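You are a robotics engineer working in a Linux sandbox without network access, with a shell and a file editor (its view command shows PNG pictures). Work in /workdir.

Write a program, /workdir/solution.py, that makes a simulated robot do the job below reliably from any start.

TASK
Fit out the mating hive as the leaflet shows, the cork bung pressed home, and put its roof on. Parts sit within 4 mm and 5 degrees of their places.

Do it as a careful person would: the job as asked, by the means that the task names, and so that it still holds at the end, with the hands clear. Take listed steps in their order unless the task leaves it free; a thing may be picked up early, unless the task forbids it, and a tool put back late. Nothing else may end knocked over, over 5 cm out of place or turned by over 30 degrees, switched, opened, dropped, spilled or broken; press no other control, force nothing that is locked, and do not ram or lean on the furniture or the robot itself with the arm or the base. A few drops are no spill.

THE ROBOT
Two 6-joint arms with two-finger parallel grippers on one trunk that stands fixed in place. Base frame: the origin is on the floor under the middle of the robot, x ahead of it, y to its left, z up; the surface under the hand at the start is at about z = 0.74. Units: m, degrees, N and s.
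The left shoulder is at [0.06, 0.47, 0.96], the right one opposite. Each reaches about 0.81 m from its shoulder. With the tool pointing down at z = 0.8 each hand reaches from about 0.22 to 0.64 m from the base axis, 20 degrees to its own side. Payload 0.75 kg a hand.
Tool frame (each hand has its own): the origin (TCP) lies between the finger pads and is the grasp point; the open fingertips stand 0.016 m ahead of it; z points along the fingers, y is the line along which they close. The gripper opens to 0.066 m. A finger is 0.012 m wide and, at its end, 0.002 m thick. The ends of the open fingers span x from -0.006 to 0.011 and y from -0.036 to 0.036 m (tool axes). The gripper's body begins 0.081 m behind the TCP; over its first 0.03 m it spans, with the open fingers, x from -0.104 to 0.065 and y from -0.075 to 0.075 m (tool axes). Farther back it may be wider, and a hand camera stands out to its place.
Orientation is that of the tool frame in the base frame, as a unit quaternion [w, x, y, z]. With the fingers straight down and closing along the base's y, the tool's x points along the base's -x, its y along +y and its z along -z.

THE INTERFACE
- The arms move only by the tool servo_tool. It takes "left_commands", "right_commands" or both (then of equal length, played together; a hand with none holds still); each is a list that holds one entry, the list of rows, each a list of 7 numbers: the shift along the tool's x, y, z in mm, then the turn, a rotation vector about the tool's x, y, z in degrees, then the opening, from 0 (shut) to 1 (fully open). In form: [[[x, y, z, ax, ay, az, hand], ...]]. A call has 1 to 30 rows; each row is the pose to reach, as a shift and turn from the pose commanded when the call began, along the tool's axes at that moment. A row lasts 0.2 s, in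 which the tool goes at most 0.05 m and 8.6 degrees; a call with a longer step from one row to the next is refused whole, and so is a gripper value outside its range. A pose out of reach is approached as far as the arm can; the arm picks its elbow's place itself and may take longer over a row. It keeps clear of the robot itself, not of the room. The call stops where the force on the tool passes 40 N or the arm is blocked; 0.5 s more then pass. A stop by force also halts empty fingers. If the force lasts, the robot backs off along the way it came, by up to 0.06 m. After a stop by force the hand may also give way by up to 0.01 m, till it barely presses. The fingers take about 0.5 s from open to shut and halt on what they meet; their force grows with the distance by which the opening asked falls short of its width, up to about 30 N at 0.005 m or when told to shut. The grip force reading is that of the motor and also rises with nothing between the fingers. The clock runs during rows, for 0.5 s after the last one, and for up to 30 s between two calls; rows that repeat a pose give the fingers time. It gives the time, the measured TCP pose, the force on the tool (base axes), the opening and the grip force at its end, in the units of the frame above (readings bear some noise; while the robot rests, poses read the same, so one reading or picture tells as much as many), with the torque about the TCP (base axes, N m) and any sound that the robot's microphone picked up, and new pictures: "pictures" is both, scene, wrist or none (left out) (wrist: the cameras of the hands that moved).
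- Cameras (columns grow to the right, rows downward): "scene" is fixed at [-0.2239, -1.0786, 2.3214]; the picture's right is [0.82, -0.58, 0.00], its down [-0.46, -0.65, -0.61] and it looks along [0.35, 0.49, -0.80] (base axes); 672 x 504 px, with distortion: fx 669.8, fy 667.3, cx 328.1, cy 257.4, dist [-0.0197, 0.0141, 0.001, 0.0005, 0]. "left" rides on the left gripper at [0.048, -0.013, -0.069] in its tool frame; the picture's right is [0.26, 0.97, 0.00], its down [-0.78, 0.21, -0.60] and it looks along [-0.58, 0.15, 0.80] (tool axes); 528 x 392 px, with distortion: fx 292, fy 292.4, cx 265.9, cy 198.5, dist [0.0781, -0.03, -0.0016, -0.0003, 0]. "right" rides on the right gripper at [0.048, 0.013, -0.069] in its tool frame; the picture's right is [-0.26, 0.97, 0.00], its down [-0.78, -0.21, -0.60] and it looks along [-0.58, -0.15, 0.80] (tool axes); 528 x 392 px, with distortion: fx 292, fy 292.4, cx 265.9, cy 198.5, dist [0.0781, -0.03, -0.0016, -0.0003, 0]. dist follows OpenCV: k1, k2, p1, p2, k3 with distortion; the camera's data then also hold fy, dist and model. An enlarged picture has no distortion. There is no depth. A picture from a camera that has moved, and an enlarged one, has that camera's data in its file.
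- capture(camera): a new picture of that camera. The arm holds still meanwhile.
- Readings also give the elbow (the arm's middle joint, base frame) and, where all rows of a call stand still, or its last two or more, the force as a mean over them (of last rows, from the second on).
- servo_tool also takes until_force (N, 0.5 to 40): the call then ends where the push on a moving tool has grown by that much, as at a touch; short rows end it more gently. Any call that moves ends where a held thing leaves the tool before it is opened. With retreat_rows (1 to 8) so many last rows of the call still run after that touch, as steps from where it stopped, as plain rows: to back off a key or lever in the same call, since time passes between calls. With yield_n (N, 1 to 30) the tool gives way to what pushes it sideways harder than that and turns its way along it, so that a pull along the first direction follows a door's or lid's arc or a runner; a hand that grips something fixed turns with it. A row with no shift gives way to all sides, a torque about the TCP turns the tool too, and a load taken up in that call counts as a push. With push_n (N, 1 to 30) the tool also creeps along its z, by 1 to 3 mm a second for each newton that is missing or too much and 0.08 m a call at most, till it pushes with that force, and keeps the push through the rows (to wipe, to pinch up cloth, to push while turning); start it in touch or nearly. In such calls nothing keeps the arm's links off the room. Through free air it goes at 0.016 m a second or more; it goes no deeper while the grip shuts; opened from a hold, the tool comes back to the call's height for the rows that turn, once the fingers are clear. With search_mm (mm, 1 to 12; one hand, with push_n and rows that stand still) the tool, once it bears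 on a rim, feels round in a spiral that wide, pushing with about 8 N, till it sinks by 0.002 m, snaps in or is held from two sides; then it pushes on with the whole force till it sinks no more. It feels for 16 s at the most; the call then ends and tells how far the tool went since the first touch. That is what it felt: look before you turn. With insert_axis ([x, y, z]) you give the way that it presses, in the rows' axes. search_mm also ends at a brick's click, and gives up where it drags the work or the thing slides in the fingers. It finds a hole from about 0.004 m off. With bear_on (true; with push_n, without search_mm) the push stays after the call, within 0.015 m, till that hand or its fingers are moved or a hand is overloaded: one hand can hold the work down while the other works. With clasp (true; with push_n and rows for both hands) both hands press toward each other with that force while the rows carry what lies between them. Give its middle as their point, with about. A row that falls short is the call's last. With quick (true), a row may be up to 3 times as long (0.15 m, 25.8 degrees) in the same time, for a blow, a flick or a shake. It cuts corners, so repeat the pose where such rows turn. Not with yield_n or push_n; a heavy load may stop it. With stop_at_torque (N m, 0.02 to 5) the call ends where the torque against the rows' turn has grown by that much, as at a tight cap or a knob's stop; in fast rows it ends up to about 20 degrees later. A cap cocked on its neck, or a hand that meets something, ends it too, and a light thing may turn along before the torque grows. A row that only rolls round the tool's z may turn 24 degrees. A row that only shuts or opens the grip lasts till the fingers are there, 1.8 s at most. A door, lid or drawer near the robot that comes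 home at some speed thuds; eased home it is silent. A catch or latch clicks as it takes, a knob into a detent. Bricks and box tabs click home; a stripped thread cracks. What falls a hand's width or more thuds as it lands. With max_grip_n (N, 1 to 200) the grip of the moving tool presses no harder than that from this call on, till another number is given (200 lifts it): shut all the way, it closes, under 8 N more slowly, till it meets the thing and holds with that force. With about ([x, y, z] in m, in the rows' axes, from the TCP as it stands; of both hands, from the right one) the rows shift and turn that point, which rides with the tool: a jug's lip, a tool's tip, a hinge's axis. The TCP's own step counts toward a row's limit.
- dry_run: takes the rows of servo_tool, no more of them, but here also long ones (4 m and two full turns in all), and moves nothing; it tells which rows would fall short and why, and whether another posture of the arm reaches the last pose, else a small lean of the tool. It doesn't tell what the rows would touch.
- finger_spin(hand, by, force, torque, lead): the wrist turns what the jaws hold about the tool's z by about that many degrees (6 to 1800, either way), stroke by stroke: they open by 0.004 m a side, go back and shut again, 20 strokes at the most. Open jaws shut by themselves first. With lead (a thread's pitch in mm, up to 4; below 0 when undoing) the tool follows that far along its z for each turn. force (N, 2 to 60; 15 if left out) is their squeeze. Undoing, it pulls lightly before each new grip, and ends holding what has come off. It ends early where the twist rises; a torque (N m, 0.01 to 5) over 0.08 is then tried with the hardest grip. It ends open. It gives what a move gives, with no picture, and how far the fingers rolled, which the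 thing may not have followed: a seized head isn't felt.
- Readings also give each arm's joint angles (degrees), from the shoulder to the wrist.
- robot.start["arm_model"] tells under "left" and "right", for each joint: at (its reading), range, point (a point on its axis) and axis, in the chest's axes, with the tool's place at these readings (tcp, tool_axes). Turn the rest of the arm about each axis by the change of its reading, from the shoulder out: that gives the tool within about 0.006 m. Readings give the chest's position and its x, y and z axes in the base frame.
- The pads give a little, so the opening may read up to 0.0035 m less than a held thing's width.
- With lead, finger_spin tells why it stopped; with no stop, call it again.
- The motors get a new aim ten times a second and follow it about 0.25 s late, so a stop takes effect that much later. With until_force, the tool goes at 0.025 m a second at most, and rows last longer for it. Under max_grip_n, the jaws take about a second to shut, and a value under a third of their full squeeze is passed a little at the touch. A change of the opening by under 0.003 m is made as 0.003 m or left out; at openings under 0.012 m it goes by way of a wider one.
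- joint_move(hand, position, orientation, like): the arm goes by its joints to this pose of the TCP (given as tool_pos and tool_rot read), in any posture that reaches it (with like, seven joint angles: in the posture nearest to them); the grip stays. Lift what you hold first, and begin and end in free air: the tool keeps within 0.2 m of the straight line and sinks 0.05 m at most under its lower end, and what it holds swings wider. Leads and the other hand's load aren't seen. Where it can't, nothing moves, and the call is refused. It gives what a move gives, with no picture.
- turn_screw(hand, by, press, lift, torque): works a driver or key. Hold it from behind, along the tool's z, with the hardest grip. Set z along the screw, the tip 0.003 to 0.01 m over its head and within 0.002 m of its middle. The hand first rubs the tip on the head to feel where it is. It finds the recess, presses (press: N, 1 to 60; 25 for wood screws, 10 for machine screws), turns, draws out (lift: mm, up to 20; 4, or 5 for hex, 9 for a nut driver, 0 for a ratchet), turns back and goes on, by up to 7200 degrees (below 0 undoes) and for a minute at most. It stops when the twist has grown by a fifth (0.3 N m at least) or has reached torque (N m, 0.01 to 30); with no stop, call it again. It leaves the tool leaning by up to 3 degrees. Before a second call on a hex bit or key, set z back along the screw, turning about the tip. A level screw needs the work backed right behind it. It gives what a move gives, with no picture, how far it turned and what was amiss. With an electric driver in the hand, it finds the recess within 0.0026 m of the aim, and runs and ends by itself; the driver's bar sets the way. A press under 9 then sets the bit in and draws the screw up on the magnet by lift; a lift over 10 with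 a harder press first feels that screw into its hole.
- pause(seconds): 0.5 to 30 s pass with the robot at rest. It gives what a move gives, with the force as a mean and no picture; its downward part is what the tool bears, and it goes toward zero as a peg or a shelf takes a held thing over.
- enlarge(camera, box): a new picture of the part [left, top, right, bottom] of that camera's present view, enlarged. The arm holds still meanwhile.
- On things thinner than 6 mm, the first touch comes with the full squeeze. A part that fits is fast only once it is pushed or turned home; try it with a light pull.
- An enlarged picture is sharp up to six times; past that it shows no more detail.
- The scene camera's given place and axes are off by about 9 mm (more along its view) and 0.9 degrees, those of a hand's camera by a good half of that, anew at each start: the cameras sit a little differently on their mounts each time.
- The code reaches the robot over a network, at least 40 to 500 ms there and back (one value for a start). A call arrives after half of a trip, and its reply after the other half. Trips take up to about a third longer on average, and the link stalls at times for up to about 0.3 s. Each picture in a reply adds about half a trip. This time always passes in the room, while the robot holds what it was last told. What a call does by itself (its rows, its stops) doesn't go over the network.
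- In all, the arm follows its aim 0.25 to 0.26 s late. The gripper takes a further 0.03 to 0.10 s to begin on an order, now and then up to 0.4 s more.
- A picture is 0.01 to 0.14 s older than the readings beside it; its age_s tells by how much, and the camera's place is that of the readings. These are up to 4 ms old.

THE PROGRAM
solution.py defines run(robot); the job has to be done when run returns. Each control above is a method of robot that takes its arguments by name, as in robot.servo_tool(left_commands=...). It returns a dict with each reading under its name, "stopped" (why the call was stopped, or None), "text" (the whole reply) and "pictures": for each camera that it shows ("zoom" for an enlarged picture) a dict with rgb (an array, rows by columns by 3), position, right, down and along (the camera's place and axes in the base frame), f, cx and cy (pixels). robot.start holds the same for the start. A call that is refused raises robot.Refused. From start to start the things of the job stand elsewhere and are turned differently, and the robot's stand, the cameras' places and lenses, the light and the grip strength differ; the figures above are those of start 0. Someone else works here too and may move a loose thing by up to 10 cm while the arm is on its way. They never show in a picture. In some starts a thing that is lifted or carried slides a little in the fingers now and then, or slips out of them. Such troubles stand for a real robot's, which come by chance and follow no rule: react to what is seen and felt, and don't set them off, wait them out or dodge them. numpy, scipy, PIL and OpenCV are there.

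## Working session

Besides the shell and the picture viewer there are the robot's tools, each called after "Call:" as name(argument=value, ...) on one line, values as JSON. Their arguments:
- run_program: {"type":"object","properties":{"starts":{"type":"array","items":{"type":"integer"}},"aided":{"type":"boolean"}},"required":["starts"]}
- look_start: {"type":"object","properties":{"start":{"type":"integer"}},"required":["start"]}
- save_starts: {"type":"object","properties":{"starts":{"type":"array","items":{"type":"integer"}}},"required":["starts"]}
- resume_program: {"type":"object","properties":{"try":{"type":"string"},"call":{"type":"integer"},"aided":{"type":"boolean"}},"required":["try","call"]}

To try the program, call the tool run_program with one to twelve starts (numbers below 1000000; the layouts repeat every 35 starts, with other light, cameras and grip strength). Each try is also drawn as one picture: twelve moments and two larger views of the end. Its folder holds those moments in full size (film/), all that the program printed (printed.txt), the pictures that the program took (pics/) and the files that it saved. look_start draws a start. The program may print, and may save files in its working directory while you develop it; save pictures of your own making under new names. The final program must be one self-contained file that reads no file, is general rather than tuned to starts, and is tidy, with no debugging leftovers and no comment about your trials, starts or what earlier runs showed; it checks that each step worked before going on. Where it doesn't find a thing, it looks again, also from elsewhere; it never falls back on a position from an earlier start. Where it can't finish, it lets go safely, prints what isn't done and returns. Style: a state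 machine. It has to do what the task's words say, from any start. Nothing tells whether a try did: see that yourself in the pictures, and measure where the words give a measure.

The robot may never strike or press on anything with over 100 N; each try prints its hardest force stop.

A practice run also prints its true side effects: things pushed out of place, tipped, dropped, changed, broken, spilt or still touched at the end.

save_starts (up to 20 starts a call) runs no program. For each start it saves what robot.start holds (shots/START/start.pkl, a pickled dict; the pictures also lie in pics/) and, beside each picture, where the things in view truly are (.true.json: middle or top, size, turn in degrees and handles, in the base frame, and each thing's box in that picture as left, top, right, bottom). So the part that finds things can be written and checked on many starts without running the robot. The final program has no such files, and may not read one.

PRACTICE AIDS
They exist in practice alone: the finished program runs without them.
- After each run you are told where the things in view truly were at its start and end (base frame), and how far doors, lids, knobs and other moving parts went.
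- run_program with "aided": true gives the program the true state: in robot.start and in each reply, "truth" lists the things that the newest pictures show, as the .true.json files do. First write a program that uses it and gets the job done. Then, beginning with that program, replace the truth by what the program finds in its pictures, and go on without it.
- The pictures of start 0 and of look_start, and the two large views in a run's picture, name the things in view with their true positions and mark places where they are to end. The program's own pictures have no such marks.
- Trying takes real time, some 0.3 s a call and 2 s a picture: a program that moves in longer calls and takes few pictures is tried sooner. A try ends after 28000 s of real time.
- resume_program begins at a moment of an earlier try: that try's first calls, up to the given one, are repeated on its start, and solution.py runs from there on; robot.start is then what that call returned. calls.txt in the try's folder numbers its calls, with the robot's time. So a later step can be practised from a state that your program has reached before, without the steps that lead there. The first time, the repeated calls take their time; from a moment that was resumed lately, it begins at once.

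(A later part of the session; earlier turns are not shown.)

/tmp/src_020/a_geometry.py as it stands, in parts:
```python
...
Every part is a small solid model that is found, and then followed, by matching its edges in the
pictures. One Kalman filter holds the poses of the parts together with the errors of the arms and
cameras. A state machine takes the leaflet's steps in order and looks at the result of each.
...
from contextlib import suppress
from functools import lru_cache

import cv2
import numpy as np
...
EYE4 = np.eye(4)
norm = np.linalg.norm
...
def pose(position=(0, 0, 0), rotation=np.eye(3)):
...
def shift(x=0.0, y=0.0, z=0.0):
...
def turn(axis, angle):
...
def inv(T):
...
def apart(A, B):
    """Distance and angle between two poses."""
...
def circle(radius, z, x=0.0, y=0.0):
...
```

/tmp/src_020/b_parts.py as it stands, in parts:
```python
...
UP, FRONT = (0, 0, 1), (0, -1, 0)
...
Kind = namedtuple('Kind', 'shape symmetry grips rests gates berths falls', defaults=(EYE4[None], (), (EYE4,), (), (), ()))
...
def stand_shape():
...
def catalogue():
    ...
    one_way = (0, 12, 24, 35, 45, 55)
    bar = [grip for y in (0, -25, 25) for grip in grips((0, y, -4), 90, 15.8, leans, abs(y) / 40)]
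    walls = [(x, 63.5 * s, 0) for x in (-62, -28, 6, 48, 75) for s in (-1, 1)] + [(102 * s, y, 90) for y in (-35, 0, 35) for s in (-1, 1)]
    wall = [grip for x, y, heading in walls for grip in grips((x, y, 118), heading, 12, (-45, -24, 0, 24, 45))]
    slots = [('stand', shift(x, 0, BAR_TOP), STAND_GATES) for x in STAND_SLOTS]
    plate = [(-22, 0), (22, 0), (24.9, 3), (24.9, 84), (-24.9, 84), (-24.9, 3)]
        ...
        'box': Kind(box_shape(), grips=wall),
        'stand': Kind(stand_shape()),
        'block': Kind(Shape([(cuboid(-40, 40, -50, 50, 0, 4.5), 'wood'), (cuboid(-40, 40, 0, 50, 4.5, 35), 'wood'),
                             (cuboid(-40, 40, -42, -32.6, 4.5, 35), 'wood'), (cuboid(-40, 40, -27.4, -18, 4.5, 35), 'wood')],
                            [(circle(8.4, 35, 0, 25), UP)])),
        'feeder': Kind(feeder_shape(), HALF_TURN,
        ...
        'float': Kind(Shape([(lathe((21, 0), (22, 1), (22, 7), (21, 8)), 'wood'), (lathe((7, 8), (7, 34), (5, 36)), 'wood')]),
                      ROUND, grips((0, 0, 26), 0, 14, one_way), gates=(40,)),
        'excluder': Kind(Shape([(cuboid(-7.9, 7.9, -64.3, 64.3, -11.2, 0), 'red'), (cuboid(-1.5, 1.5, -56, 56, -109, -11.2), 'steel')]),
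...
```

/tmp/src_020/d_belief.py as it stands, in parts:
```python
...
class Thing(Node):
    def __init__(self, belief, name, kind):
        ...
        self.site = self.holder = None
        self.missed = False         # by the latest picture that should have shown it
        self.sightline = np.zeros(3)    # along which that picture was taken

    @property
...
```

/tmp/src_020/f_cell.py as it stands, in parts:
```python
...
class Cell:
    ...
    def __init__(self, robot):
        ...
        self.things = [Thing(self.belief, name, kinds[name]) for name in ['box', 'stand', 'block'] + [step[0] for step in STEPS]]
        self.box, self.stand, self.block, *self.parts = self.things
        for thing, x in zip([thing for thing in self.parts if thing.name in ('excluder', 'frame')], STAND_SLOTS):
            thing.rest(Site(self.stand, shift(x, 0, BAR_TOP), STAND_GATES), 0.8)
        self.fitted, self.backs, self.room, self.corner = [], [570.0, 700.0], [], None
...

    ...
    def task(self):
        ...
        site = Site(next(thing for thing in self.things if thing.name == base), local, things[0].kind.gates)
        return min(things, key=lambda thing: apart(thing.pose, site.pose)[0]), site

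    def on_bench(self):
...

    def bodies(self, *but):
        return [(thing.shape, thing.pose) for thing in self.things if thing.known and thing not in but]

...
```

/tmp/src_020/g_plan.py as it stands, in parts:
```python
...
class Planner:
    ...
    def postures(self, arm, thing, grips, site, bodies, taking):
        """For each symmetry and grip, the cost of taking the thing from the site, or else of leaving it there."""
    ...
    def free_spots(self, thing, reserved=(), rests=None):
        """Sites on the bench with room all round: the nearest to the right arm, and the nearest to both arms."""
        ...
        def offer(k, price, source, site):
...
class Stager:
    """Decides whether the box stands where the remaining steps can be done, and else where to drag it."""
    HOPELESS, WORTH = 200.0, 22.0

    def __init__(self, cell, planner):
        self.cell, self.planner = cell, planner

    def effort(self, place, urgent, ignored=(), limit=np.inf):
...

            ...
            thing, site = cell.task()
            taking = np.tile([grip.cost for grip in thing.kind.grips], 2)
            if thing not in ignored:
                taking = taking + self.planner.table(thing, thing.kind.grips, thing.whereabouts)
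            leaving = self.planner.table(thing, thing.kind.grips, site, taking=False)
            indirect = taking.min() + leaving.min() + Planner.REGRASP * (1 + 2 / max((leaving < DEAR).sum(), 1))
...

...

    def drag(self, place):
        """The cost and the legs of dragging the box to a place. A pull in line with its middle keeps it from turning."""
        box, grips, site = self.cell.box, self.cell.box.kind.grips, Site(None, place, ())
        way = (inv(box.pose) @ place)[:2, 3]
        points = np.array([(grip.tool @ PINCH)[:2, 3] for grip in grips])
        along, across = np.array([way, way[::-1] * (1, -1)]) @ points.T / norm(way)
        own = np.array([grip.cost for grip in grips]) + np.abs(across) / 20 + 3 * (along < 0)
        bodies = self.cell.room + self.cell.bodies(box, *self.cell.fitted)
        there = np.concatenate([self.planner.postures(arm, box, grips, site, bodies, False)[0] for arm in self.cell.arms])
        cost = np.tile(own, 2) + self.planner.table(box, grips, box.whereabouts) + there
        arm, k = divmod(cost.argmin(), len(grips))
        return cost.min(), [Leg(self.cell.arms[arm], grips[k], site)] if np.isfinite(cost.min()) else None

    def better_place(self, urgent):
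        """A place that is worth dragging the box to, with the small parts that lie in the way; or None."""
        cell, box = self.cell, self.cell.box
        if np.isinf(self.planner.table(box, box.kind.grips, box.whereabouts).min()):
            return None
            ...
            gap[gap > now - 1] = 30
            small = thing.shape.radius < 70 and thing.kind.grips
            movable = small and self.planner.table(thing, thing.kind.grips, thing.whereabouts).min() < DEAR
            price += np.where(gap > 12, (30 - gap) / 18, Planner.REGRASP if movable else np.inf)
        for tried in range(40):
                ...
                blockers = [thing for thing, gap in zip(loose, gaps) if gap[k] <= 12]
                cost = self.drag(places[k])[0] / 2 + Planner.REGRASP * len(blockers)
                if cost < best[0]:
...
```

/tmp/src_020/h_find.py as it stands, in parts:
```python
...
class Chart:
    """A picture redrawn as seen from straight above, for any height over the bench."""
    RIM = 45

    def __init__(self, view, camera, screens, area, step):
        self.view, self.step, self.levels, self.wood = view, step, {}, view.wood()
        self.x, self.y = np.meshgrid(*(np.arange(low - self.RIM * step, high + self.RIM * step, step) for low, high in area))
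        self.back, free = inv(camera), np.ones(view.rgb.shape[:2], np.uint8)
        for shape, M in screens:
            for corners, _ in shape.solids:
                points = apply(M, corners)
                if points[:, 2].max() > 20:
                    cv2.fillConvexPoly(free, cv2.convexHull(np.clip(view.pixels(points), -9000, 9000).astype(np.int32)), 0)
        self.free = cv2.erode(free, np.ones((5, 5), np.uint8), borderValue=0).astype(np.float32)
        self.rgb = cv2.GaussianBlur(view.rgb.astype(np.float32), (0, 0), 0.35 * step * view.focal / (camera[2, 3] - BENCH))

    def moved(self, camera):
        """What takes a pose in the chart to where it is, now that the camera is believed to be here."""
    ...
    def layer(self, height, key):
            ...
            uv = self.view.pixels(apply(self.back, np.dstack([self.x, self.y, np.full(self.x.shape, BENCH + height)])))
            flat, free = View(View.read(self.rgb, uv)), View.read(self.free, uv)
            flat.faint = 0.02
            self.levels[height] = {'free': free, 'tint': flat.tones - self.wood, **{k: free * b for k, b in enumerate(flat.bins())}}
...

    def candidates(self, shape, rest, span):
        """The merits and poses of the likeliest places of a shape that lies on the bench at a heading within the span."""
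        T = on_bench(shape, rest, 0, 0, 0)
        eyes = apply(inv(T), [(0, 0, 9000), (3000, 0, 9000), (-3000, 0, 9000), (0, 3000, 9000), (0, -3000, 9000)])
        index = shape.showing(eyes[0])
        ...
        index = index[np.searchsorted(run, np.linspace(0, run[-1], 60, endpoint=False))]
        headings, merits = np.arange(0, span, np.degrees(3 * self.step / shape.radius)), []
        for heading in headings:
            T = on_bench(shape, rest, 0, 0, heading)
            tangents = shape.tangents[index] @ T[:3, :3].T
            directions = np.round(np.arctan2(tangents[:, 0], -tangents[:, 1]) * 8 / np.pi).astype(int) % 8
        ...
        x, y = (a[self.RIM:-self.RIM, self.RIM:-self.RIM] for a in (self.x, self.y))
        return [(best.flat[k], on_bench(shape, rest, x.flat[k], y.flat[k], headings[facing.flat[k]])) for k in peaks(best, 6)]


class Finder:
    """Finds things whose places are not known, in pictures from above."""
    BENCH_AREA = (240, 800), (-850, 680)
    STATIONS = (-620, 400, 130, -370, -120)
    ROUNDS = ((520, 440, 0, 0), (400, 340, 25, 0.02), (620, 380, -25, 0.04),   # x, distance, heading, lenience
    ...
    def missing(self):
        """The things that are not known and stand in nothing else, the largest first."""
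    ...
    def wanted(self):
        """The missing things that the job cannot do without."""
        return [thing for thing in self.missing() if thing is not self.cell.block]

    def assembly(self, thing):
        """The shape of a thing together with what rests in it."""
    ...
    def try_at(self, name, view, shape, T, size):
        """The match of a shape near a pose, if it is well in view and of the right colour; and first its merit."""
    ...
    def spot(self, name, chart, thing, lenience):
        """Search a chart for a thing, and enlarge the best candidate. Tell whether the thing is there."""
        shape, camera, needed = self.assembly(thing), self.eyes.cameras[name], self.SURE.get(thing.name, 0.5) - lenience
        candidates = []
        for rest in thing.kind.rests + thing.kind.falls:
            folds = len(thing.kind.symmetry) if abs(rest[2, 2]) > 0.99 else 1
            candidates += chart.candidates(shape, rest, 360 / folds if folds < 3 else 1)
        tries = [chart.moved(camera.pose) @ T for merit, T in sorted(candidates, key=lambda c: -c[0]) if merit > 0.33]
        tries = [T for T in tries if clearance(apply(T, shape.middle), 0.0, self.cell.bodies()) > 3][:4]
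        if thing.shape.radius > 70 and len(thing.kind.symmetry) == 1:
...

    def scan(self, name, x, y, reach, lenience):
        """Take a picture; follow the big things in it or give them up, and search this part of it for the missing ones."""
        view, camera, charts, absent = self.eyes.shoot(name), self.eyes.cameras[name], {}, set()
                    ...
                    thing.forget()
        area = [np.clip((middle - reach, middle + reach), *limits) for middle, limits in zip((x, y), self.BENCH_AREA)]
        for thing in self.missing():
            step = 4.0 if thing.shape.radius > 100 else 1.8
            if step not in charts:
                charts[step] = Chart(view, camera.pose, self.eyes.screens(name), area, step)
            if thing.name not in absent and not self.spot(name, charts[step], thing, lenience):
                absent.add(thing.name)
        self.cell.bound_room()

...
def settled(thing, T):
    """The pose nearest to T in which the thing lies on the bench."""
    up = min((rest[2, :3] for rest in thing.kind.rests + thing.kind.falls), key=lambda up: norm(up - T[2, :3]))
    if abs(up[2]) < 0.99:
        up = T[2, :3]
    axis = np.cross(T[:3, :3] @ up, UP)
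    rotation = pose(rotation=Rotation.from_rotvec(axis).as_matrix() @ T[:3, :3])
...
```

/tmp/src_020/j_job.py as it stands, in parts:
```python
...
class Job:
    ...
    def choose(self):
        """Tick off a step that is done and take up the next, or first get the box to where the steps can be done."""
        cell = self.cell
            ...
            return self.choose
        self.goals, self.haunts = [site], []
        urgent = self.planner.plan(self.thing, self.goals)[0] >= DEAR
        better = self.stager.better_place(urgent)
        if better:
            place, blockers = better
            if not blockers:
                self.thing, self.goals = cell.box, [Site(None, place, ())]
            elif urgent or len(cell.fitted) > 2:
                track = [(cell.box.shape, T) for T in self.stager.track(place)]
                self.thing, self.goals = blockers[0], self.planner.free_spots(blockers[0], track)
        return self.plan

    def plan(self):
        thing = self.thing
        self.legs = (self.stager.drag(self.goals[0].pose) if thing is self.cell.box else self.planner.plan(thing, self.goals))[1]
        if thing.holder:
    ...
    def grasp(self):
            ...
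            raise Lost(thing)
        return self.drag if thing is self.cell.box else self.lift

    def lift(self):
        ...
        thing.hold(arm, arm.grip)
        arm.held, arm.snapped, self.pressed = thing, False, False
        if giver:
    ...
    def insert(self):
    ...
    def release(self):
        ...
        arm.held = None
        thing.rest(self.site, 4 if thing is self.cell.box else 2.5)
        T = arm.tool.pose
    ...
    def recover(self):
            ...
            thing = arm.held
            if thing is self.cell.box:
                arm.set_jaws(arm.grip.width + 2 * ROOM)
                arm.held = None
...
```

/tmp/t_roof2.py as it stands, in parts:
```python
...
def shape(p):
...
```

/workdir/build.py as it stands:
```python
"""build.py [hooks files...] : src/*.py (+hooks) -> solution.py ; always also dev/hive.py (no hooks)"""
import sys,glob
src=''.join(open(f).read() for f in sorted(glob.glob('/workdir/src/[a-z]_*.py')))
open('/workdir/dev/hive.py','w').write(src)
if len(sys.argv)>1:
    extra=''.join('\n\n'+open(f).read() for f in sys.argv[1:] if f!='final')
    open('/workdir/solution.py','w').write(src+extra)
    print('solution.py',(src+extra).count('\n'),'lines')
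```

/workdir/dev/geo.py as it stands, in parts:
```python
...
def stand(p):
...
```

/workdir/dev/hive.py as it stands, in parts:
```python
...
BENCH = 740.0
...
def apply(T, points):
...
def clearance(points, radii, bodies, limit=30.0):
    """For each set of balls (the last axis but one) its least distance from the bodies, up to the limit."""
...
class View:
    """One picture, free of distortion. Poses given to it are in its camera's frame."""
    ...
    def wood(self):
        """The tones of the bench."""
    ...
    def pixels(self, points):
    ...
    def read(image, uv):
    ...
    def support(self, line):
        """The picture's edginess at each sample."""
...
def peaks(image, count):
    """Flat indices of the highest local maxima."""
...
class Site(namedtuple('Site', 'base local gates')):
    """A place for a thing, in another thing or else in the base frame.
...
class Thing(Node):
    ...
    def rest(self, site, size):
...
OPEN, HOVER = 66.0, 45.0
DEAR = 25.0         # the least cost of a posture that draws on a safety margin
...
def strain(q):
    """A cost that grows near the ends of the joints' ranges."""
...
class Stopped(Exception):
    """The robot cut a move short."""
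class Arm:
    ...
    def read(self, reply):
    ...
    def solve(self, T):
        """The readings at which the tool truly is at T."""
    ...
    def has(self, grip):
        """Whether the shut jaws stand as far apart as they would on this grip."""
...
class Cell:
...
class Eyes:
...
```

View /workdir/pics/a.png

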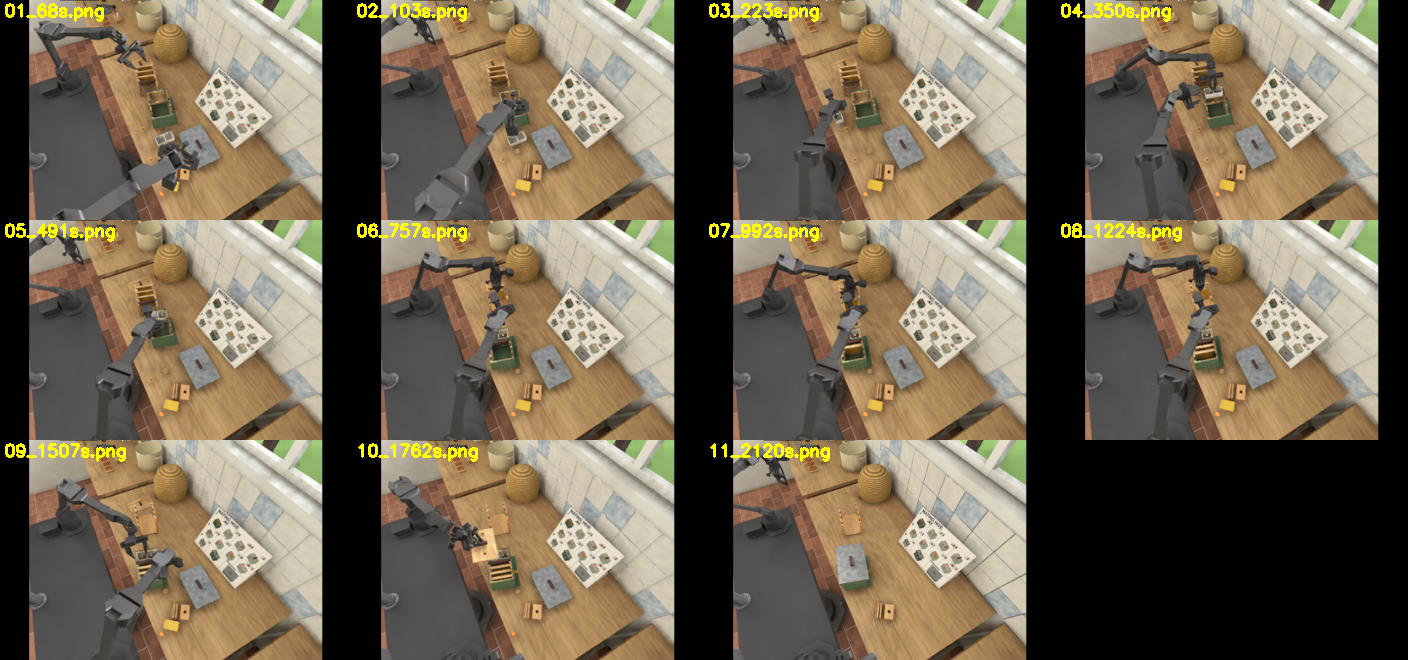

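```bash
cd /workdir/dev && cat plot.py | head -30 | cut -c1-180; cat > t_room.py <<'E'
import pickle,types,sys,time
from hive import *
exec(open('truth.py').read())
LAY=pickle.load(open('layouts_random.pkl','rb'))
def make(n):
    cell=Cell(types.SimpleNamespace(start=pickle.load(open(f'/workdir/shots/{n if n<32 else 0}/start.pkl','rb'))))
    for t in sorted([t for t in LAY[n] if t['name'] in NAMES],key=lambda t:t['name']!='frame stand'):
        nm=NAMES[t['name']]; T=true_pose(t); free=[x for x in cell.things if x.name==nm and not x.known]
        if not free or nm in('frame','excluder'): continue
        T[2,3]=BENCH if T[2,2]>.99 else T[2,3]; free[0].rest(Site(None,T,()),2)
    cell.bound_room(); cell.bound_bench(); return cell
if __name__=='__main__':
  for n in range(32):
    cell=make(n); P=Planner(cell); out=[]
    for t in cell.parts:
        if t.known and not t.bases:
            own=np.tile([g.cost for g in t.kind.grips],2)
            a=(P.table(t,t.kind.grips,t.whereabouts)+own).min()
            if a<5: continue
            s=''
            for o in cell.on_bench():
                if o is t: continue
                gap=clearance(apply(t.pose,t.shape.probes),0.,[(o.shape,o.pose)],60.)
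                if gap<60:
                    site,o.site=o.site,None; b=(P.table(t,t.kind.grips,t.whereabouts)+own).min(); o.site=site
                    if b<a-1: s+=' -%s(%.0f) %.0f'%(o.name,gap,b)
            out.append('%s %.0f%s'%(t.name,a,s))
    print(n,' | '.join(out))
E
OMP_NUM_THREADS=1 python3 t_room.py
```

```text
from fake import *
def plot(cell,label='',k=0.27,extra=()):
    im=np.full((int(620*k),int(1500*k),3),255,np.uint8)
    px=lambda p:np.c_[(650-p[:,1])*k,(820-p[:,0])*k].astype(np.int32)
    col={'box':(0,160,0),'stand':(120,160,200),'block':(60,90,140),'feeder':(200,200,200),'float':(0,140,255),'slide':(0,220,220),'crown board':(150,190,230),'cork':(0,0,255),'cage
    for y in(470,-470):
        for r in(600,700): cv2.circle(im,tuple(px(np.array([[60,y]]))[0].tolist()),int(r*k),(225,225,225),1)
    for t in cell.things:
        if t.known: cv2.fillConvexPoly(im,cv2.convexHull(px(apply(t.pose,t.shape.corners))),col[t.name])
    f=px(apply(cell.box.pose,[(-45,-85,0),(67,0,0)])); cv2.circle(im,tuple(f[0].tolist()),3,(0,255,255),-1); cv2.circle(im,tuple(f[1].tolist()),3,(255,255,255),-1)
    for T in extra: cv2.polylines(im,[cv2.convexHull(px(apply(T,cell.box.shape.corners)))],True,(0,0,0),1)
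    cv2.putText(im,label,(3,14),0,.5,(0,0,0),1); im[:,-1]=0; im[-1]=0
    return im
if __name__=='__main__':
    ims=[plot(make(s),str(s)) for s in range(20)]
    cv2.imwrite('/workdir/pics/a.png',np.vstack([np.hstack(ims[i:i+4]) for i in range(0,20,4)]))
0 cork 53 | cage 6 -block(2) 2
1 
2 slide 5 -box(31) 3
3 
4 feeder inf -box(33) 6
5 
6 
7 
8 
9 
10 
11 
12 
13 
14 
15 
16 
17 
18 
19 
20 slide 47 -block(2) 0
21 
22 
23 
24 float 33 -box(50) 0
25 cork inf -box(36) 1
26 
27 
28 
29 cork inf -box(47) 1
30 
31 
```

```bash
cd /workdir && python3 - <<'E'
import sys; sys.path.insert(0,'/workdir/dev'); from ed import sub
sub('b_parts.py',
"""    bar = [grip for y in (0, -25, 25) for grip in grips((0, y, -4), 90, 15.8, leans, abs(y) / 40)]
    walls = [(x, 63.5 * s, 0) for x in (-62, -28, 6, 48, 75) for s in (-1, 1)] + [(102 * s, y, 90) for y in (-35, 0, 35) for s in (-1, 1)]
    wall = [grip for x, y, heading in walls for grip in grips((x, y, 118), heading, 12, (-45, -24, 0, 24, 45))]
""",
"""    few = (-45, -24, 0, 24, 45)
    bar = [grip for y in (0, -25, 25) for grip in grips((0, y, -4), 90, 15.8, leans, abs(y) / 40)]
    bar += [grip._replace(tool=turn('y', 90) @ grip.tool) for grip in grips((5.6, 0, 6.9), 90, 11.2, (-30, 0, 30), 12)]    # lying flat
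    walls = [(x, 63.5 * s, 0) for x in (-62, -28, 6, 48, 75) for s in (-1, 1)] + [(102 * s, y, 90) for y in (-35, 0, 35) for s in (-1, 1)]
    wall = [grip for x, y, heading in walls for grip in grips((x, y, 118), heading, 12, few)]
    rail = [grip for x in (-50, 0, 50) for y in (-63.5, 63.5) for grip in grips((x, y, 118), 0, 12, few)]
""",
"""Kind(stand_shape()),""", """Kind(stand_shape(), grips=rail),""",
"""                            [(circle(8.4, 35, 0, 25), UP)])),""",
"""                            [(circle(8.4, 35, 0, 25), UP)]),
                      grips=grips((0, -30, 28), 0, 24, few) + grips((0, 25, 28), 0, 50, few)),""",
"""ROUND, grips((0, 0, 26), 0, 14, one_way), gates=(40,)),""",
"""ROUND, grips((0, 0, 26), 0, 14, one_way) + grips((0, 0, 4), 0, 44, (80, 100), 12, 90), gates=(40,)),""")
sub('d_belief.py',
"""        self.missed = False         # by the latest picture that should have shown it
""",
"""        self.missed = False         # by the latest picture that should have shown it
        self.lifted = False         # at some time, so that it may have fallen
""")
sub('f_cell.py',
"""        self.box, self.stand, self.block, *self.parts = self.things
""",
"""        self.box, self.stand, self.block, *self.parts = self.things
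        self.holders = self.things[:3]      # these are dragged, never lifted
""",
"""        return min(things, key=lambda thing: apart(thing.pose, site.pose)[0]), site
""",
"""        return min(things, key=lambda thing: (not thing.lifted, apart(thing.pose, site.pose)[0])), site
""",
"""    def bodies(self, *but):
        return [(thing.shape""",
"""    def contents(self, holder):
        return [thing for thing in self.things if holder in thing.bases]

    def bodies(self, *but):
        return [(thing.shape""")
sub('g_plan.py',
'''    """Decides whether the box stands where the remaining steps can be done, and else where to drag it."""
    HOPELESS, WORTH = 200.0, 22.0

    def __init__(self, cell, planner):
        self.cell, self.planner = cell, planner
''',
'''    """Decides what has to be moved before a step: the box, to where the remaining steps can be done, or a thing in the way."""
    HOPELESS, WORTH = 200.0, 22.0

    def __init__(self, cell, planner):
        self.cell, self.planner, self.homes = cell, planner, {}

    def errand(self, thing, site):
        """What to move next, for this thing to get to this site, and the sites to choose from."""
        room = thing.site and self.make_room(thing)
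        if room:
            return room
        urgent = self.planner.plan(thing, [site])[0] >= DEAR
        better = self.better_place(urgent)
        if better:
            place, blockers = better
            if not blockers:
                return self.cell.box, [Site(None, place, ())]
            if urgent or len(self.cell.fitted) > 2:
                track = [(self.cell.box.shape, T) for T in self.track(place)]
                return blockers[0], self.planner.free_spots(blockers[0], track)
        return thing, [site]

    def plan(self, thing, goals):
        """The cost and the legs of moving a thing to one of these sites."""
        return self.drag(thing, goals[0].pose) if thing in self.cell.holders else self.planner.plan(thing, goals)

    def taking(self, thing):
        """The cost of taking a thing from where it is, for each arm and grip."""
        return np.tile([grip.cost for grip in thing.kind.grips], 2) + self.planner.table(thing, thing.kind.grips, thing.whereabouts)

    def make_room(self, thing):
        """A neighbour that keeps the fingers from a thing, with a site close to its own place where it would not; or None."""
        cell, offers = self.cell, []
        limit = min(self.taking(thing).min(), self.HOPELESS) - self.WORTH
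        for other in cell.on_bench() if limit > 0 else ():
            near = clearance(apply(thing.pose, thing.shape.probes), 0.0, [(other.shape, other.pose)], 60.0) < 60
            if near and other not in (thing, cell.box, *thing.bases):
                here, ring = other.pose, apply(turn('z', np.arange(0, 360, 30)), (30, 0, 0))[:, 0]
                places = shift(*ring.T) @ self.homes.setdefault(other, here)
                probes = apply(places, other.shape.probes)
                gaps = clearance(probes, 0.0, cell.room[2:] + cell.bodies(other, *cell.contents(other)), 20.0)
                for k in np.flatnonzero((gaps > 1) & (probes[..., :2] > cell.corner).all((1, 2))):
                    other.local = places[k]
                    offers.append((self.taking(thing).min() + (20 - gaps[k]) / 4, other, [Site(None, places[k], ())]))
                other.local = here
        offers = sorted((offer for offer in offers if offer[0] < limit), key=lambda offer: offer[0])
        return next(((other, goals) for _, other, goals in offers[:6] if self.plan(other, goals)[0] < DEAR), None)
''',
"""            taking = np.tile([grip.cost for grip in thing.kind.grips], 2)
            if thing not in ignored:
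                taking = taking + self.planner.table(thing, thing.kind.grips, thing.whereabouts)
""",
"""            taking = np.tile([grip.cost for grip in thing.kind.grips], 2) if thing in ignored else self.taking(thing)
""",
'''    def drag(self, place):
        """The cost and the legs of dragging the box to a place. A pull in line with its middle keeps it from turning."""
        box, grips, site = self.cell.box, self.cell.box.kind.grips, Site(None, place, ())
        way = (inv(box.pose) @ place)[:2, 3]
''',
'''    def drag(self, thing, place):
        """The cost and the legs of dragging a thing to a place. A pull in line with its middle keeps it from turning."""
        grips, site, way = thing.kind.grips, Site(None, place, ()), (inv(thing.pose) @ place)[:2, 3]
''',
"""        own = np.array([grip.cost for grip in grips]) + np.abs(across) / 20 + 3 * (along < 0)
        bodies = self.cell.room + self.cell.bodies(box, *self.cell.fitted)
        there = np.concatenate([self.planner.postures(arm, box, grips, site, bodies, False)[0] for arm in self.cell.arms])
        cost = np.tile(own, 2) + self.planner.table(box, grips, box.whereabouts) + there
""",
"""        bodies = self.cell.room + self.cell.bodies(thing, *self.cell.contents(thing))
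        there = np.concatenate([self.planner.postures(arm, thing, grips, site, bodies, False)[0] for arm in self.cell.arms])
        cost = np.tile(np.abs(across) / 20 + 3 * (along < 0), 2) + self.taking(thing) + there
""",
"if np.isinf(self.planner.table(box, box.kind.grips, box.whereabouts).min()):", "if np.isinf(self.taking(box).min()):",
"""            small = thing.shape.radius < 70 and thing.kind.grips
            movable = small and self.planner.table(thing, thing.kind.grips, thing.whereabouts).min() < DEAR
""",
"""            movable = thing.shape.radius < 70 and thing in cell.parts and self.taking(thing).min() < DEAR
""",
"cost = self.drag(places[k])[0] / 2", "cost = self.drag(box, places[k])[0] / 2")
sub('j_job.py',
'''"""Tick off a step that is done and take up the next, or first get the box to where the steps can be done."""''',
'''"""Tick off a step that is done and take up the next, or first move what has to be moved for it."""''',
"""        self.goals, self.haunts = [site], []
        urgent = self.planner.plan(self.thing, self.goals)[0] >= DEAR
        better = self.stager.better_place(urgent)
        if better:
            place, blockers = better
            if not blockers:
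                self.thing, self.goals = cell.box, [Site(None, place, ())]
            elif urgent or len(cell.fitted) > 2:
                track = [(cell.box.shape, T) for T in self.stager.track(place)]
                self.thing, self.goals = blockers[0], self.planner.free_spots(blockers[0], track)
        return self.plan
""",
"""        self.haunts = []
        self.thing, self.goals = self.stager.errand(self.thing, site)
        return self.plan
""",
"""(self.stager.drag(self.goals[0].pose) if thing is self.cell.box else self.planner.plan(thing, self.goals))[1]""",
"""self.stager.plan(thing, self.goals)[1]""",
"return self.drag if thing is self.cell.box else self.lift", "return self.drag if thing in self.cell.holders else self.lift",
"arm.held, arm.snapped, self.pressed = thing, False, False", "arm.held, arm.snapped, thing.lifted, self.pressed = thing, False, True, False",
"4 if thing is self.cell.box else 2.5", "4 if thing in self.cell.holders else 2.5",
"            if thing is self.cell.box:\n                arm.set_jaws", "            if thing in self.cell.holders:\n                arm.set_jaws")
E
sed -i 's/self\.holders/self.vessels/; s/cell\.holders/cell.vessels/' src/*.py; sed -i 's/def contents(self, holder)/def contents(self, base)/; s/if holder in thing.bases/if base in thing.bases/' src/f_cell.py; grep -n "vessels" src/*.py; sed -n 30,94p src/a_geometry.py
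```

```text
src/f_cell.py:23:        self.vessels = self.things[:3]      # these are dragged, never lifted
src/g_plan.py:176:        return self.drag(thing, goals[0].pose) if thing in self.cell.vessels else self.planner.plan(thing, goals)
src/j_job.py:123:        return self.drag if thing in self.cell.vessels else self.lift
src/j_job.py:262:        thing.rest(self.site, 4 if thing in self.cell.vessels else 2.5)
src/j_job.py:284:            if thing in self.cell.vessels:
    T[:3, :3], T[:3, 3] = rotation, position
    return T


def shift(x=0.0, y=0.0, z=0.0):
    p = np.stack(np.broadcast_arrays(x, y, z), -1)
    T = np.tile(EYE4, p.shape[:-1] + (1, 1))
    T[..., :3, 3] = p
    return T


def turn(axis, angle):
    a = np.radians(angle)
    i, j = {'x': (1, 2), 'y': (2, 0), 'z': (0, 1)}[axis]
    T = np.tile(EYE4, np.shape(a) + (1, 1))
    T[..., i, i] = T[..., j, j] = np.cos(a)
    T[..., j, i], T[..., i, j] = np.sin(a), -np.sin(a)
    return T


def inv(T):
    out = T.copy()
    out[..., :3, :3] = R = np.swapaxes(T[..., :3, :3], -1, -2)
    out[..., :3, 3:] = -R @ T[..., :3, 3:]
    return out


def apply(T, points):
    return np.asarray(points) @ np.swapaxes(T[..., :3, :3], -1, -2) + T[..., None, :3, 3]


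def exp6(twist):
    return pose(twist[:3], Rotation.from_rotvec(twist[3:]).as_matrix())


def log6(T):
    return np.r_[T[:3, 3], Rotation.from_matrix(T[:3, :3]).as_rotvec()]


def adjoint(T):
    R = T[:3, :3]
    return np.block([[R, np.cross(T[:3, 3], R.T).T], [np.zeros((3, 3)), R]])


def apart(A, B):
    """Distance and angle between two poses."""
    twist = log6(inv(A) @ B)
    return norm(twist[:3]), np.degrees(norm(twist[3:]))


def between(A, B, shares):
    twist = log6(inv(A) @ B)
    return np.array([A @ exp6(twist * share) for share in shares])


def spread(length, angle):
    """Covariance of a twist from standard deviations (one for all axes, or one for each)."""
    return np.diag(np.r_[np.ones(3) * length, np.ones(3) * np.radians(angle)] ** 2)


def grid(*axes):
    return [a.ravel() for a in np.meshgrid(*axes, indexing='ij')]


# ----------------------------------------------------------------------------------------- solids
```

```bash
cd /workdir && python3 - <<'E'
import sys; sys.path.insert(0,'/workdir/dev'); from ed import sub
sub('h_find.py',
'''    """A picture redrawn as seen from straight above, for any height over the bench."""
    RIM = 45

    def __init__(self, view, camera, screens, area, step):
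        self.view, self.step, self.levels, self.wood = view, step, {}, view.wood()
''',
'''    """A picture redrawn as seen from straight above, for any height over the bench.

    What is known already is left blank; in a deep chart, only at the heights to which it reaches."""
    RIM = 45

    def __init__(self, view, camera, screens, area, step, deep=False):
        self.view, self.step, self.deep, self.levels, self.wood = view, step, deep, {}, view.wood()
''',
'''        self.back, free = inv(camera), np.ones(view.rgb.shape[:2], np.uint8)
        for shape, M in screens:
            for corners, _ in shape.solids:
                points = apply(M, corners)
                if points[:, 2].max() > 20:
                    cv2.fillConvexPoly(free, cv2.convexHull(np.clip(view.pixels(points), -9000, 9000).astype(np.int32)), 0)
        self.free = cv2.erode(free, np.ones((5, 5), np.uint8), borderValue=0).astype(np.float32)
''',
'''        self.back, tops = inv(camera), np.zeros(view.rgb.shape[:2], np.float32)
        solids = [apply(M, corners) for shape, M in screens for corners, _ in shape.solids]
        for top, k in sorted((apply(camera, points)[:, 2].max() - BENCH, k) for k, points in enumerate(solids)):
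            if solids[k][:, 2].max() > 20:
                cv2.fillConvexPoly(tops, cv2.convexHull(np.clip(view.pixels(solids[k]), -9000, 9000).astype(np.int32)), max(top, 1))
        self.tops = cv2.dilate(tops, np.ones((5, 5), np.uint8), borderType=cv2.BORDER_CONSTANT, borderValue=9000)
''',
'''            flat, free = View(View.read(self.rgb, uv)), View.read(self.free, uv)
''',
'''            flat, free = View(View.read(self.rgb, uv)), View.read(np.float32(self.tops <= self.deep * height), uv)
''',
'''    def candidates(self, shape, rest, span):
        """The merits and poses of the likeliest places of a shape that lies on the bench at a heading within the span."""
        T = on_bench(shape, rest, 0, 0, 0)
''',
'''    def candidates(self, shape, rest, folds, floor=0):
        """The merits and poses of the likeliest places of a shape that lies, turned as in rest, this high over the bench.

        Standing upright, the shape repeats itself so many times in a full turn."""
        T, folds = on_bench(shape, rest, 0, 0, 0), folds if abs(rest[2, 2]) > 0.99 else 1
''',
'''        headings, merits = np.arange(0, span, np.degrees(3 * self.step / shape.radius)), []
        for heading in headings:
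            T = on_bench(shape, rest, 0, 0, heading)
''',
'''        headings, merits = np.arange(0, 360 / folds if folds < 3 else 1, np.degrees(3 * self.step / shape.radius)), []
        for heading in headings:
            T = shift(z=floor) @ on_bench(shape, rest, 0, 0, heading)
''',
'''        return [(best.flat[k], on_bench(shape, rest, x.flat[k], y.flat[k], headings[facing.flat[k]])) for k in peaks(best, 6)]
''',
'''        return [(best.flat[k], shift(z=floor) @ on_bench(shape, rest, x.flat[k], y.flat[k], headings[facing.flat[k]])) for k in peaks(best, 6)]
''',
'''    """Finds things whose places are not known, in pictures from above."""
''',
'''    """Finds things whose places are not known, in pictures from above."""
    FLOORS = 4, 42, 82, 128     # about the heights of the bench, the roof, the feeder's shelf and the tops of box and stand
''',
'''        return [thing for thing in self.missing() if thing is not self.cell.block]
''',
'''        return [thing for thing in self.missing() if thing not in (self.cell.block, self.cell.stand) or self.cell.contents(thing)]
''',
'''        shape, camera, needed = self.assembly(thing), self.eyes.cameras[name], self.SURE.get(thing.name, 0.5) - lenience
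        candidates = []
        for rest in thing.kind.rests + thing.kind.falls:
            folds = len(thing.kind.symmetry) if abs(rest[2, 2]) > 0.99 else 1
            candidates += chart.candidates(shape, rest, 360 / folds if folds < 3 else 1)
        tries = [chart.moved(camera.pose) @ T for merit, T in sorted(candidates, key=lambda c: -c[0]) if merit > 0.33]
''',
'''        shape, camera, needed = self.assembly(thing), self.eyes.cameras[name], self.SURE.get(thing.name, 0.5) - lenience
        candidates = [each for rest in thing.kind.rests + thing.kind.falls for each in chart.candidates(shape, rest, len(thing.kind.symmetry))]
        least = 0.2 if shape is self.cell.stand.shape else 0.33     # the bare stand is wood on wood
        tries = [chart.moved(camera.pose) @ T for merit, T in sorted(candidates, key=lambda c: -c[0]) if merit > least]
''',
'''    def scan(self, name, x, y, reach, lenience):
''',
'''    def support(self, thing, T):
        """How far a thing at T is from the nearest of the bench and the other things, and the site that it then has."""
        probes = apply(T, thing.shape.probes)
        gap, base = min(((clearance(probes, 0.0, [(other.shape, other.pose)]), other) for other in self.cell.things if other.known),
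                        key=lambda each: each[0], default=(np.inf, None))
        site = Site(None, settled(thing, T), ())
        if gap < 5:
            site = Site(base, inv(base.pose) @ T, (max(OVERHEAD - 15 - probes[:, 2].min(), 20),))
        return min(gap, probes[:, 2].min() - BENCH), site

    def rummage(self, name, view, thing, lenience):
        """Search round the place where a thing was lost: it may have fallen, and lie any way on or in anything."""
        shape, camera, needed = thing.shape, self.eyes.cameras[name], self.SURE.get(thing.name, 0.5) - lenience
        area = [(middle - 150, middle + 150) for middle in apply(thing.pose, shape.middle)[0, :2]]
        chart, folds = Chart(view, camera.pose, self.eyes.screens(name), area, max(1.8, shape.radius / 30), True), len(thing.kind.symmetry)
        rests = [turn('x', tilt) @ turn('z', side) for tilt in (15, 30, 50, 70, 90, 120) for side in range(0, 360 // folds, 30)]
        candidates = [each for rest in [EYE4] + rests for floor in self.FLOORS for each in chart.candidates(shape, rest, folds, floor)]
        tries = (T for _, T in sorted(candidates, key=lambda c: -c[0]) if abs(self.support(thing, T)[0]) < 14)
        matches = [self.try_at(name, view, shape, T, 7) for T in islice(tries, 40)]
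        matches = [(merit, match) for merit, match in matches if match and abs(self.support(thing, camera.pose @ match.pose)[0]) < 6]
        _, match = max(matches, key=lambda each: each[0], default=(0, None))
        if match and match.score > needed - 0.08:
            _, match = self.try_at(name, self.eyes.shoot(name, apply(match.pose, shape.corners), 15), shape, camera.pose @ match.pose, 3)
            if match and match.score > needed:
                thing.rest(self.support(thing, camera.pose @ match.pose)[1], 60)
                self.eyes.accept(name, thing, shape, match)

    def scan(self, name, x, y, reach, lenience):
''',
'''        area = [np.clip((middle - reach, middle + reach), *limits) for middle, limits in zip((x, y), self.BENCH_AREA)]
        for thing in self.missing():
            step = 4.0 if thing.shape.radius > 100 else 1.8
''',
'''        for thing in self.missing():
            if thing.lifted and norm(thing.pose[:2, 3] - (x, y)) < reach / 2:
                self.rummage(name, view, thing, lenience)
        area = [np.clip((middle - reach, middle + reach), *limits) for middle, limits in zip((x, y), self.BENCH_AREA)]
        for thing in self.missing():
            step = 4.0 if thing.shape.radius > 100 else 1.8
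''',
'''    up = min((rest[2, :3] for rest in thing.kind.rests + thing.kind.falls), key=lambda up: norm(up - T[2, :3]))
    if abs(up[2]) < 0.99:
        up = T[2, :3]
''',
'''    up = UP if T[2, 2] > 0.96 else T[2, :3]
''')
sub('a_geometry.py', "from functools import lru_cache\n", "from functools import lru_cache\nfrom itertools import islice\n")
E
cat > dev/drops.py <<'E'
# dev: let things fall on purpose, to practise the recovery
import zlib
_carry, _rummage, _give_up = Job.carry, Finder.rummage, Job.give_up
def rummage(self, name, view, thing, lenience):
    DEV['sought'] = thing; t = time.process_time(); cell = self.cell
    DEV.setdefault('data', []).append(dict(call=DEV['calls'], name=name, thing=cell.things.index(thing), rgb=view.rgb, focal=view.focal, centre=view.centre, C=self.eyes.cameras[name].pose, lenience=lenience,
        things=[(x.name, x.known, x.pose) for x in cell.things], arms=[(a.q, a.opening, a.tool.pose) for a in cell.arms], truth=DEV.get('truth')))
    _rummage(self, name, view, thing, lenience)
    log('RUMMAGE', thing.name, thing.known, thing.bases, truth_error(thing), '%.0fs' % (time.process_time() - t))
Finder.rummage = rummage
def carry(self):
    thing, (arm, grip, site) = self.thing, self.legs[0]
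    rng = DEV.setdefault('rng', np.random.default_rng(zlib.crc32(self.cell.robot.start['pictures']['scene']['rgb'].tobytes())))
    done = DEV.setdefault('dropped', set())
    if thing in done or site.gates is None: return _carry(self)
    done.add(thing)
    if rng.random() > DROP_CHANCE.get(thing.name, 0.5): return _carry(self)
    for k in range(200):
        centre = site.pose if k % 2 else self.haunts[0].pose if self.haunts else thing.pose
        T = shift(*(centre[:2, 3] - thing.pose[:2, 3] + rng.normal(0, 30, 2))) @ thing.pose
        m = apply(T, thing.shape.middle)[0]; T = shift(*m) @ turn('z', rng.normal(0, 40)) @ shift(*-m) @ T
        if rng.random() < 0.5: continue
        T[2, 3] = BENCH + 400; bodies = self.cell.room + self.cell.bodies(thing)
        while clearance(apply(T, thing.shape.probes), 0.0, bodies, 60.0) > 14: T[2, 3] -= 4
        T[2, 3] += rng.uniform(10, 30); tool = T @ inv(thing.local); q = arm.solve(tool)
        if strain(q) < DEAR and self.cell.gaps(arm, q, self.cell.room + self.cell.bodies(thing)) > 14 and m[0] > 320: break
    else: return _carry(self)
    self.cell.travel(arm, tool); arm.set_jaws(OPEN); arm.set_jaws(0)
    log('DROP', thing.name, 'from', apply(T, thing.shape.middle)[0]); self.troubles = self.setbacks = 0
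    raise Stopped('forced drop')
Job.carry = carry
def give_up(self, reason):
    log('GAVE UP', reason)
    thing = self.cell.task()[0]
    if self.thing and self.thing.holder or thing not in DEV.get('dropped', ()) or thing.name in ('feeder', 'crown board'): return _give_up(self, reason)
    log('SKIP', thing.name); self.cell.fitted.append(thing); DEV.setdefault('skipped', []).append(thing); self.attempts = self.setbacks = self.troubles = 0
    return self.choose
Job.give_up = give_up
_missing = Finder.missing
Finder.missing = lambda self: [t for t in _missing(self) if t not in DEV.get('skipped', ())]
_look_down = Finder.look_down
def look_down(self, x, y, *a):
    m = self.missing()
    if m and all(t.lifted for t in m) and min(norm(t.pose[:2, 3] - (x, y)) for t in m) > 200: return
    _look_down(self, x, y, *a)
Finder.look_down = look_down
DROP_CHANCE = {'feeder': 0.2, 'crown board': 0.35, 'frame': 0.4, 'float': 0.4, 'cork': 0.8, 'cage': 0.8}
E
python3 build.py && ./off.sh && cd dev && (OMP_NUM_THREADS=1 python3 offline.py 20 24 & OMP_NUM_THREADS=1 python3 offline.py 8 3; wait) | tail; python3 osum.py 20 24 8 3; grep -n "STAGE\|== \(drag\|recover\)" /tmp/off/log20.txt
```

```text
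solution.py 2319 lines
8 635.4999999999994
The hive is fitted out and roofed.
fitted 12 troubles 0 calls 265 cpu 100
3 599.7999999999989
The hive is fitted out and roofed.
fitted 12 troubles 0 calls 295 cpu 169
20 661.199999999999
The hive is fitted out and roofed.
fitted 12 troubles 0 calls 310 cpu 305
24 680.4999999999993
20 stager 124s cork 0 R24>(430,-560) | feed NONE (2.0s) | DRAG | feed 1 R24 | floa 0 R12 | floa 1 R24 | excl 0 L0 | fram 0 L0 | fram 0 L0 | fram 1 L0 | DRAG | slid 7 R35>block R12 | slid 0 R12 | crow 0 L0 | cork 1 R24 | cage 0 R0 | roof 0 R12
24 stager 58s feed 0 R12 | DRAG | feed 0 R0 | floa 0 R12 | floa 0 R12 | excl 5 R45 | fram 8 L0>stand R45 | fram 2 R45 | fram 8 L0>stand R45 | fram 2 R45 | fram 4 L24 | slid 13 R70>air L24 | crow 2 L24 | cork 1 R24 | DRAG | cork 1 R24 | cage 0 R0 | roof 0 R0
8 stager 5s feed 0 R0 | floa 0 R0 | floa 0 R12 | excl 11 L35>air R24 | fram 9 L35>air R35 | fram 2 L45 | fram 5 L24 | slid 0 R45 | crow 10 L0>stand L45 | crow 4 L45 | cork 0 R0 | cage 2 R24 | roof 0 R24
3 stager 0s feed 0 R12 | floa 0 R0 | floa 0 R12 | excl 11 L35>air R24 | fram 2 L45 | fram 1 L24 | fram 3 L12 | slid 3 R24 | crow 9 L0>stand L35 | crow 3 L35 | cork 0 R12 | cage 5 R45 | roof 1 R35
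13:   8   24.3 STAGE (array([360.,  20.]), ['cork']) (19.7s)
36:  22   54.1 STAGE (array([360.,  20.]), []) (18.0s)
43:  27   65.6 == drag box 
49:  32   75.3 STAGE None (15.0s)
72:  48  109.5 STAGE None (15.3s)
95:  64  142.1 STAGE None (13.1s)
119:  83  185.4 STAGE None (12.0s)
153: 107  242.8 STAGE None (10.4s)
182: 128  287.7 STAGE None (9.9s)
211: 149  332.6 STAGE None (8.3s)
244: 173  377.8 == drag block 
250: 178  384.7 STAGE None (2.1s)
300: 220  482.1 STAGE None 
323: 237  526.2 STAGE None 
346: 255  572.8 STAGE None 
369: 273  611.0 STAGE None 
```

```bash
cd /workdir && grep "STAGE\|PLAN" /tmp/off/log24.txt | cut -c1-100 | head -60; grep "PLAN\|drag" /tmp/off/log20.txt | tail -12
```

```text
   7   19.2 PLAN feeder 0.2 R12>box 
   7   19.2 STAGE (array([400., -80.]), []) (22.2s)
  17   40.8 PLAN feeder 0.0 R0>box 
  17   40.8 STAGE None (3.6s)
  17   40.8 PLAN feeder 0.0 R0>box 
  33   74.4 PLAN float 0.6 R12>feeder 
  33   74.4 STAGE None (3.5s)
  33   74.4 PLAN float 0.6 R12>feeder 
  50  105.7 PLAN float 0.2 R12>feeder 
  50  105.7 STAGE None (2.9s)
  50  105.7 PLAN float 0.2 R12>feeder 
  67  146.6 PLAN excluder 5.8 R45>box 
  67  146.6 STAGE None (2.3s)
  67  146.6 PLAN excluder 5.8 R45>box 
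  90  192.3 PLAN frame 8.9 L0>stand R45>box (6.7s)
  90  192.3 STAGE None (2.4s)
  90  192.3 PLAN frame 8.9 L0>stand R45>box (7.1s)
 112  238.7 PLAN frame 2.9 R45>box 
 134  285.5 PLAN frame 8.9 L0>stand R45>box (7.3s)
 134  285.5 STAGE None (2.3s)
 134  285.5 PLAN frame 8.9 L0>stand R45>box (6.1s)
 156  332.7 PLAN frame 2.9 R45>box 
 178  379.1 PLAN frame 4.1 L24>box 
 178  379.1 STAGE None 
 178  379.1 PLAN frame 4.1 L24>box 
 200  427.7 PLAN slide 13.0 R70>air L24>box (3.2s)
 200  427.7 STAGE None 
 200  427.7 PLAN slide 13.0 R70>air L24>box (3.3s)
 232  506.5 PLAN crown board 2.2 L24>box 
 232  506.5 STAGE None 
 232  506.5 PLAN crown board 2.2 L24>box 
 249  548.8 PLAN cork inf NONE (2.8s)
 249  548.8 PLAN cork inf NONE (2.9s)
 249  548.8 PLAN cork 1.9 R24>crown board 
 249  548.8 PLAN cork 1.9 R24>crown board 
 249  548.8 PLAN cork 1.9 R24>crown board 
 249  548.8 PLAN cork 1.9 R24>crown board 
 249  548.8 PLAN cork 1.9 R24>crown board 
 249  548.8 PLAN cork 1.9 R24>crown board 
 249  548.8 PLAN cork 1.9 R24>crown board 
 249  548.8 PLAN cork 1.9 R24>crown board 
 249  548.8 STAGE (array([ 360., -280.]), []) (19.1s)
 259  571.8 PLAN cork 1.9 R24>crown board 
 259  571.8 STAGE None 
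 259  571.8 PLAN cork 1.9 R24>crown board 
 273  604.4 PLAN cage 0.0 R0>crown board 
 273  604.4 STAGE None 
 273  604.4 PLAN cage 0.0 R0>crown board 
 290  640.5 PLAN roof 0.0 R0>box 
 290  640.5 STAGE None 
 290  640.5 PLAN roof 0.0 R0>box 
 173  377.8 == drag block 
 178  384.7 PLAN slide 7.2 R35>block R12>box (5.2s)
 178  384.7 PLAN slide 7.2 R35>block R12>box (5.4s)
 196  424.9 PLAN slide 0.1 R12>box 
 220  482.1 PLAN crown board 0.0 L0>box 
 220  482.1 PLAN crown board 0.0 L0>box 
 237  526.2 PLAN cork 1.9 R24>crown board 
 237  526.2 PLAN cork 1.9 R24>crown board 
 255  572.8 PLAN cage 0.0 R0>crown board 
 255  572.8 PLAN cage 0.0 R0>crown board 
 273  611.0 PLAN roof 0.6 R12>box 
 273  611.0 PLAN roof 0.6 R12>box 
```

```bash
cd /workdir && python3 build.py dev/truth.py dev/hooks.py dev/drops.py
```

```text
solution.py 2368 lines
```

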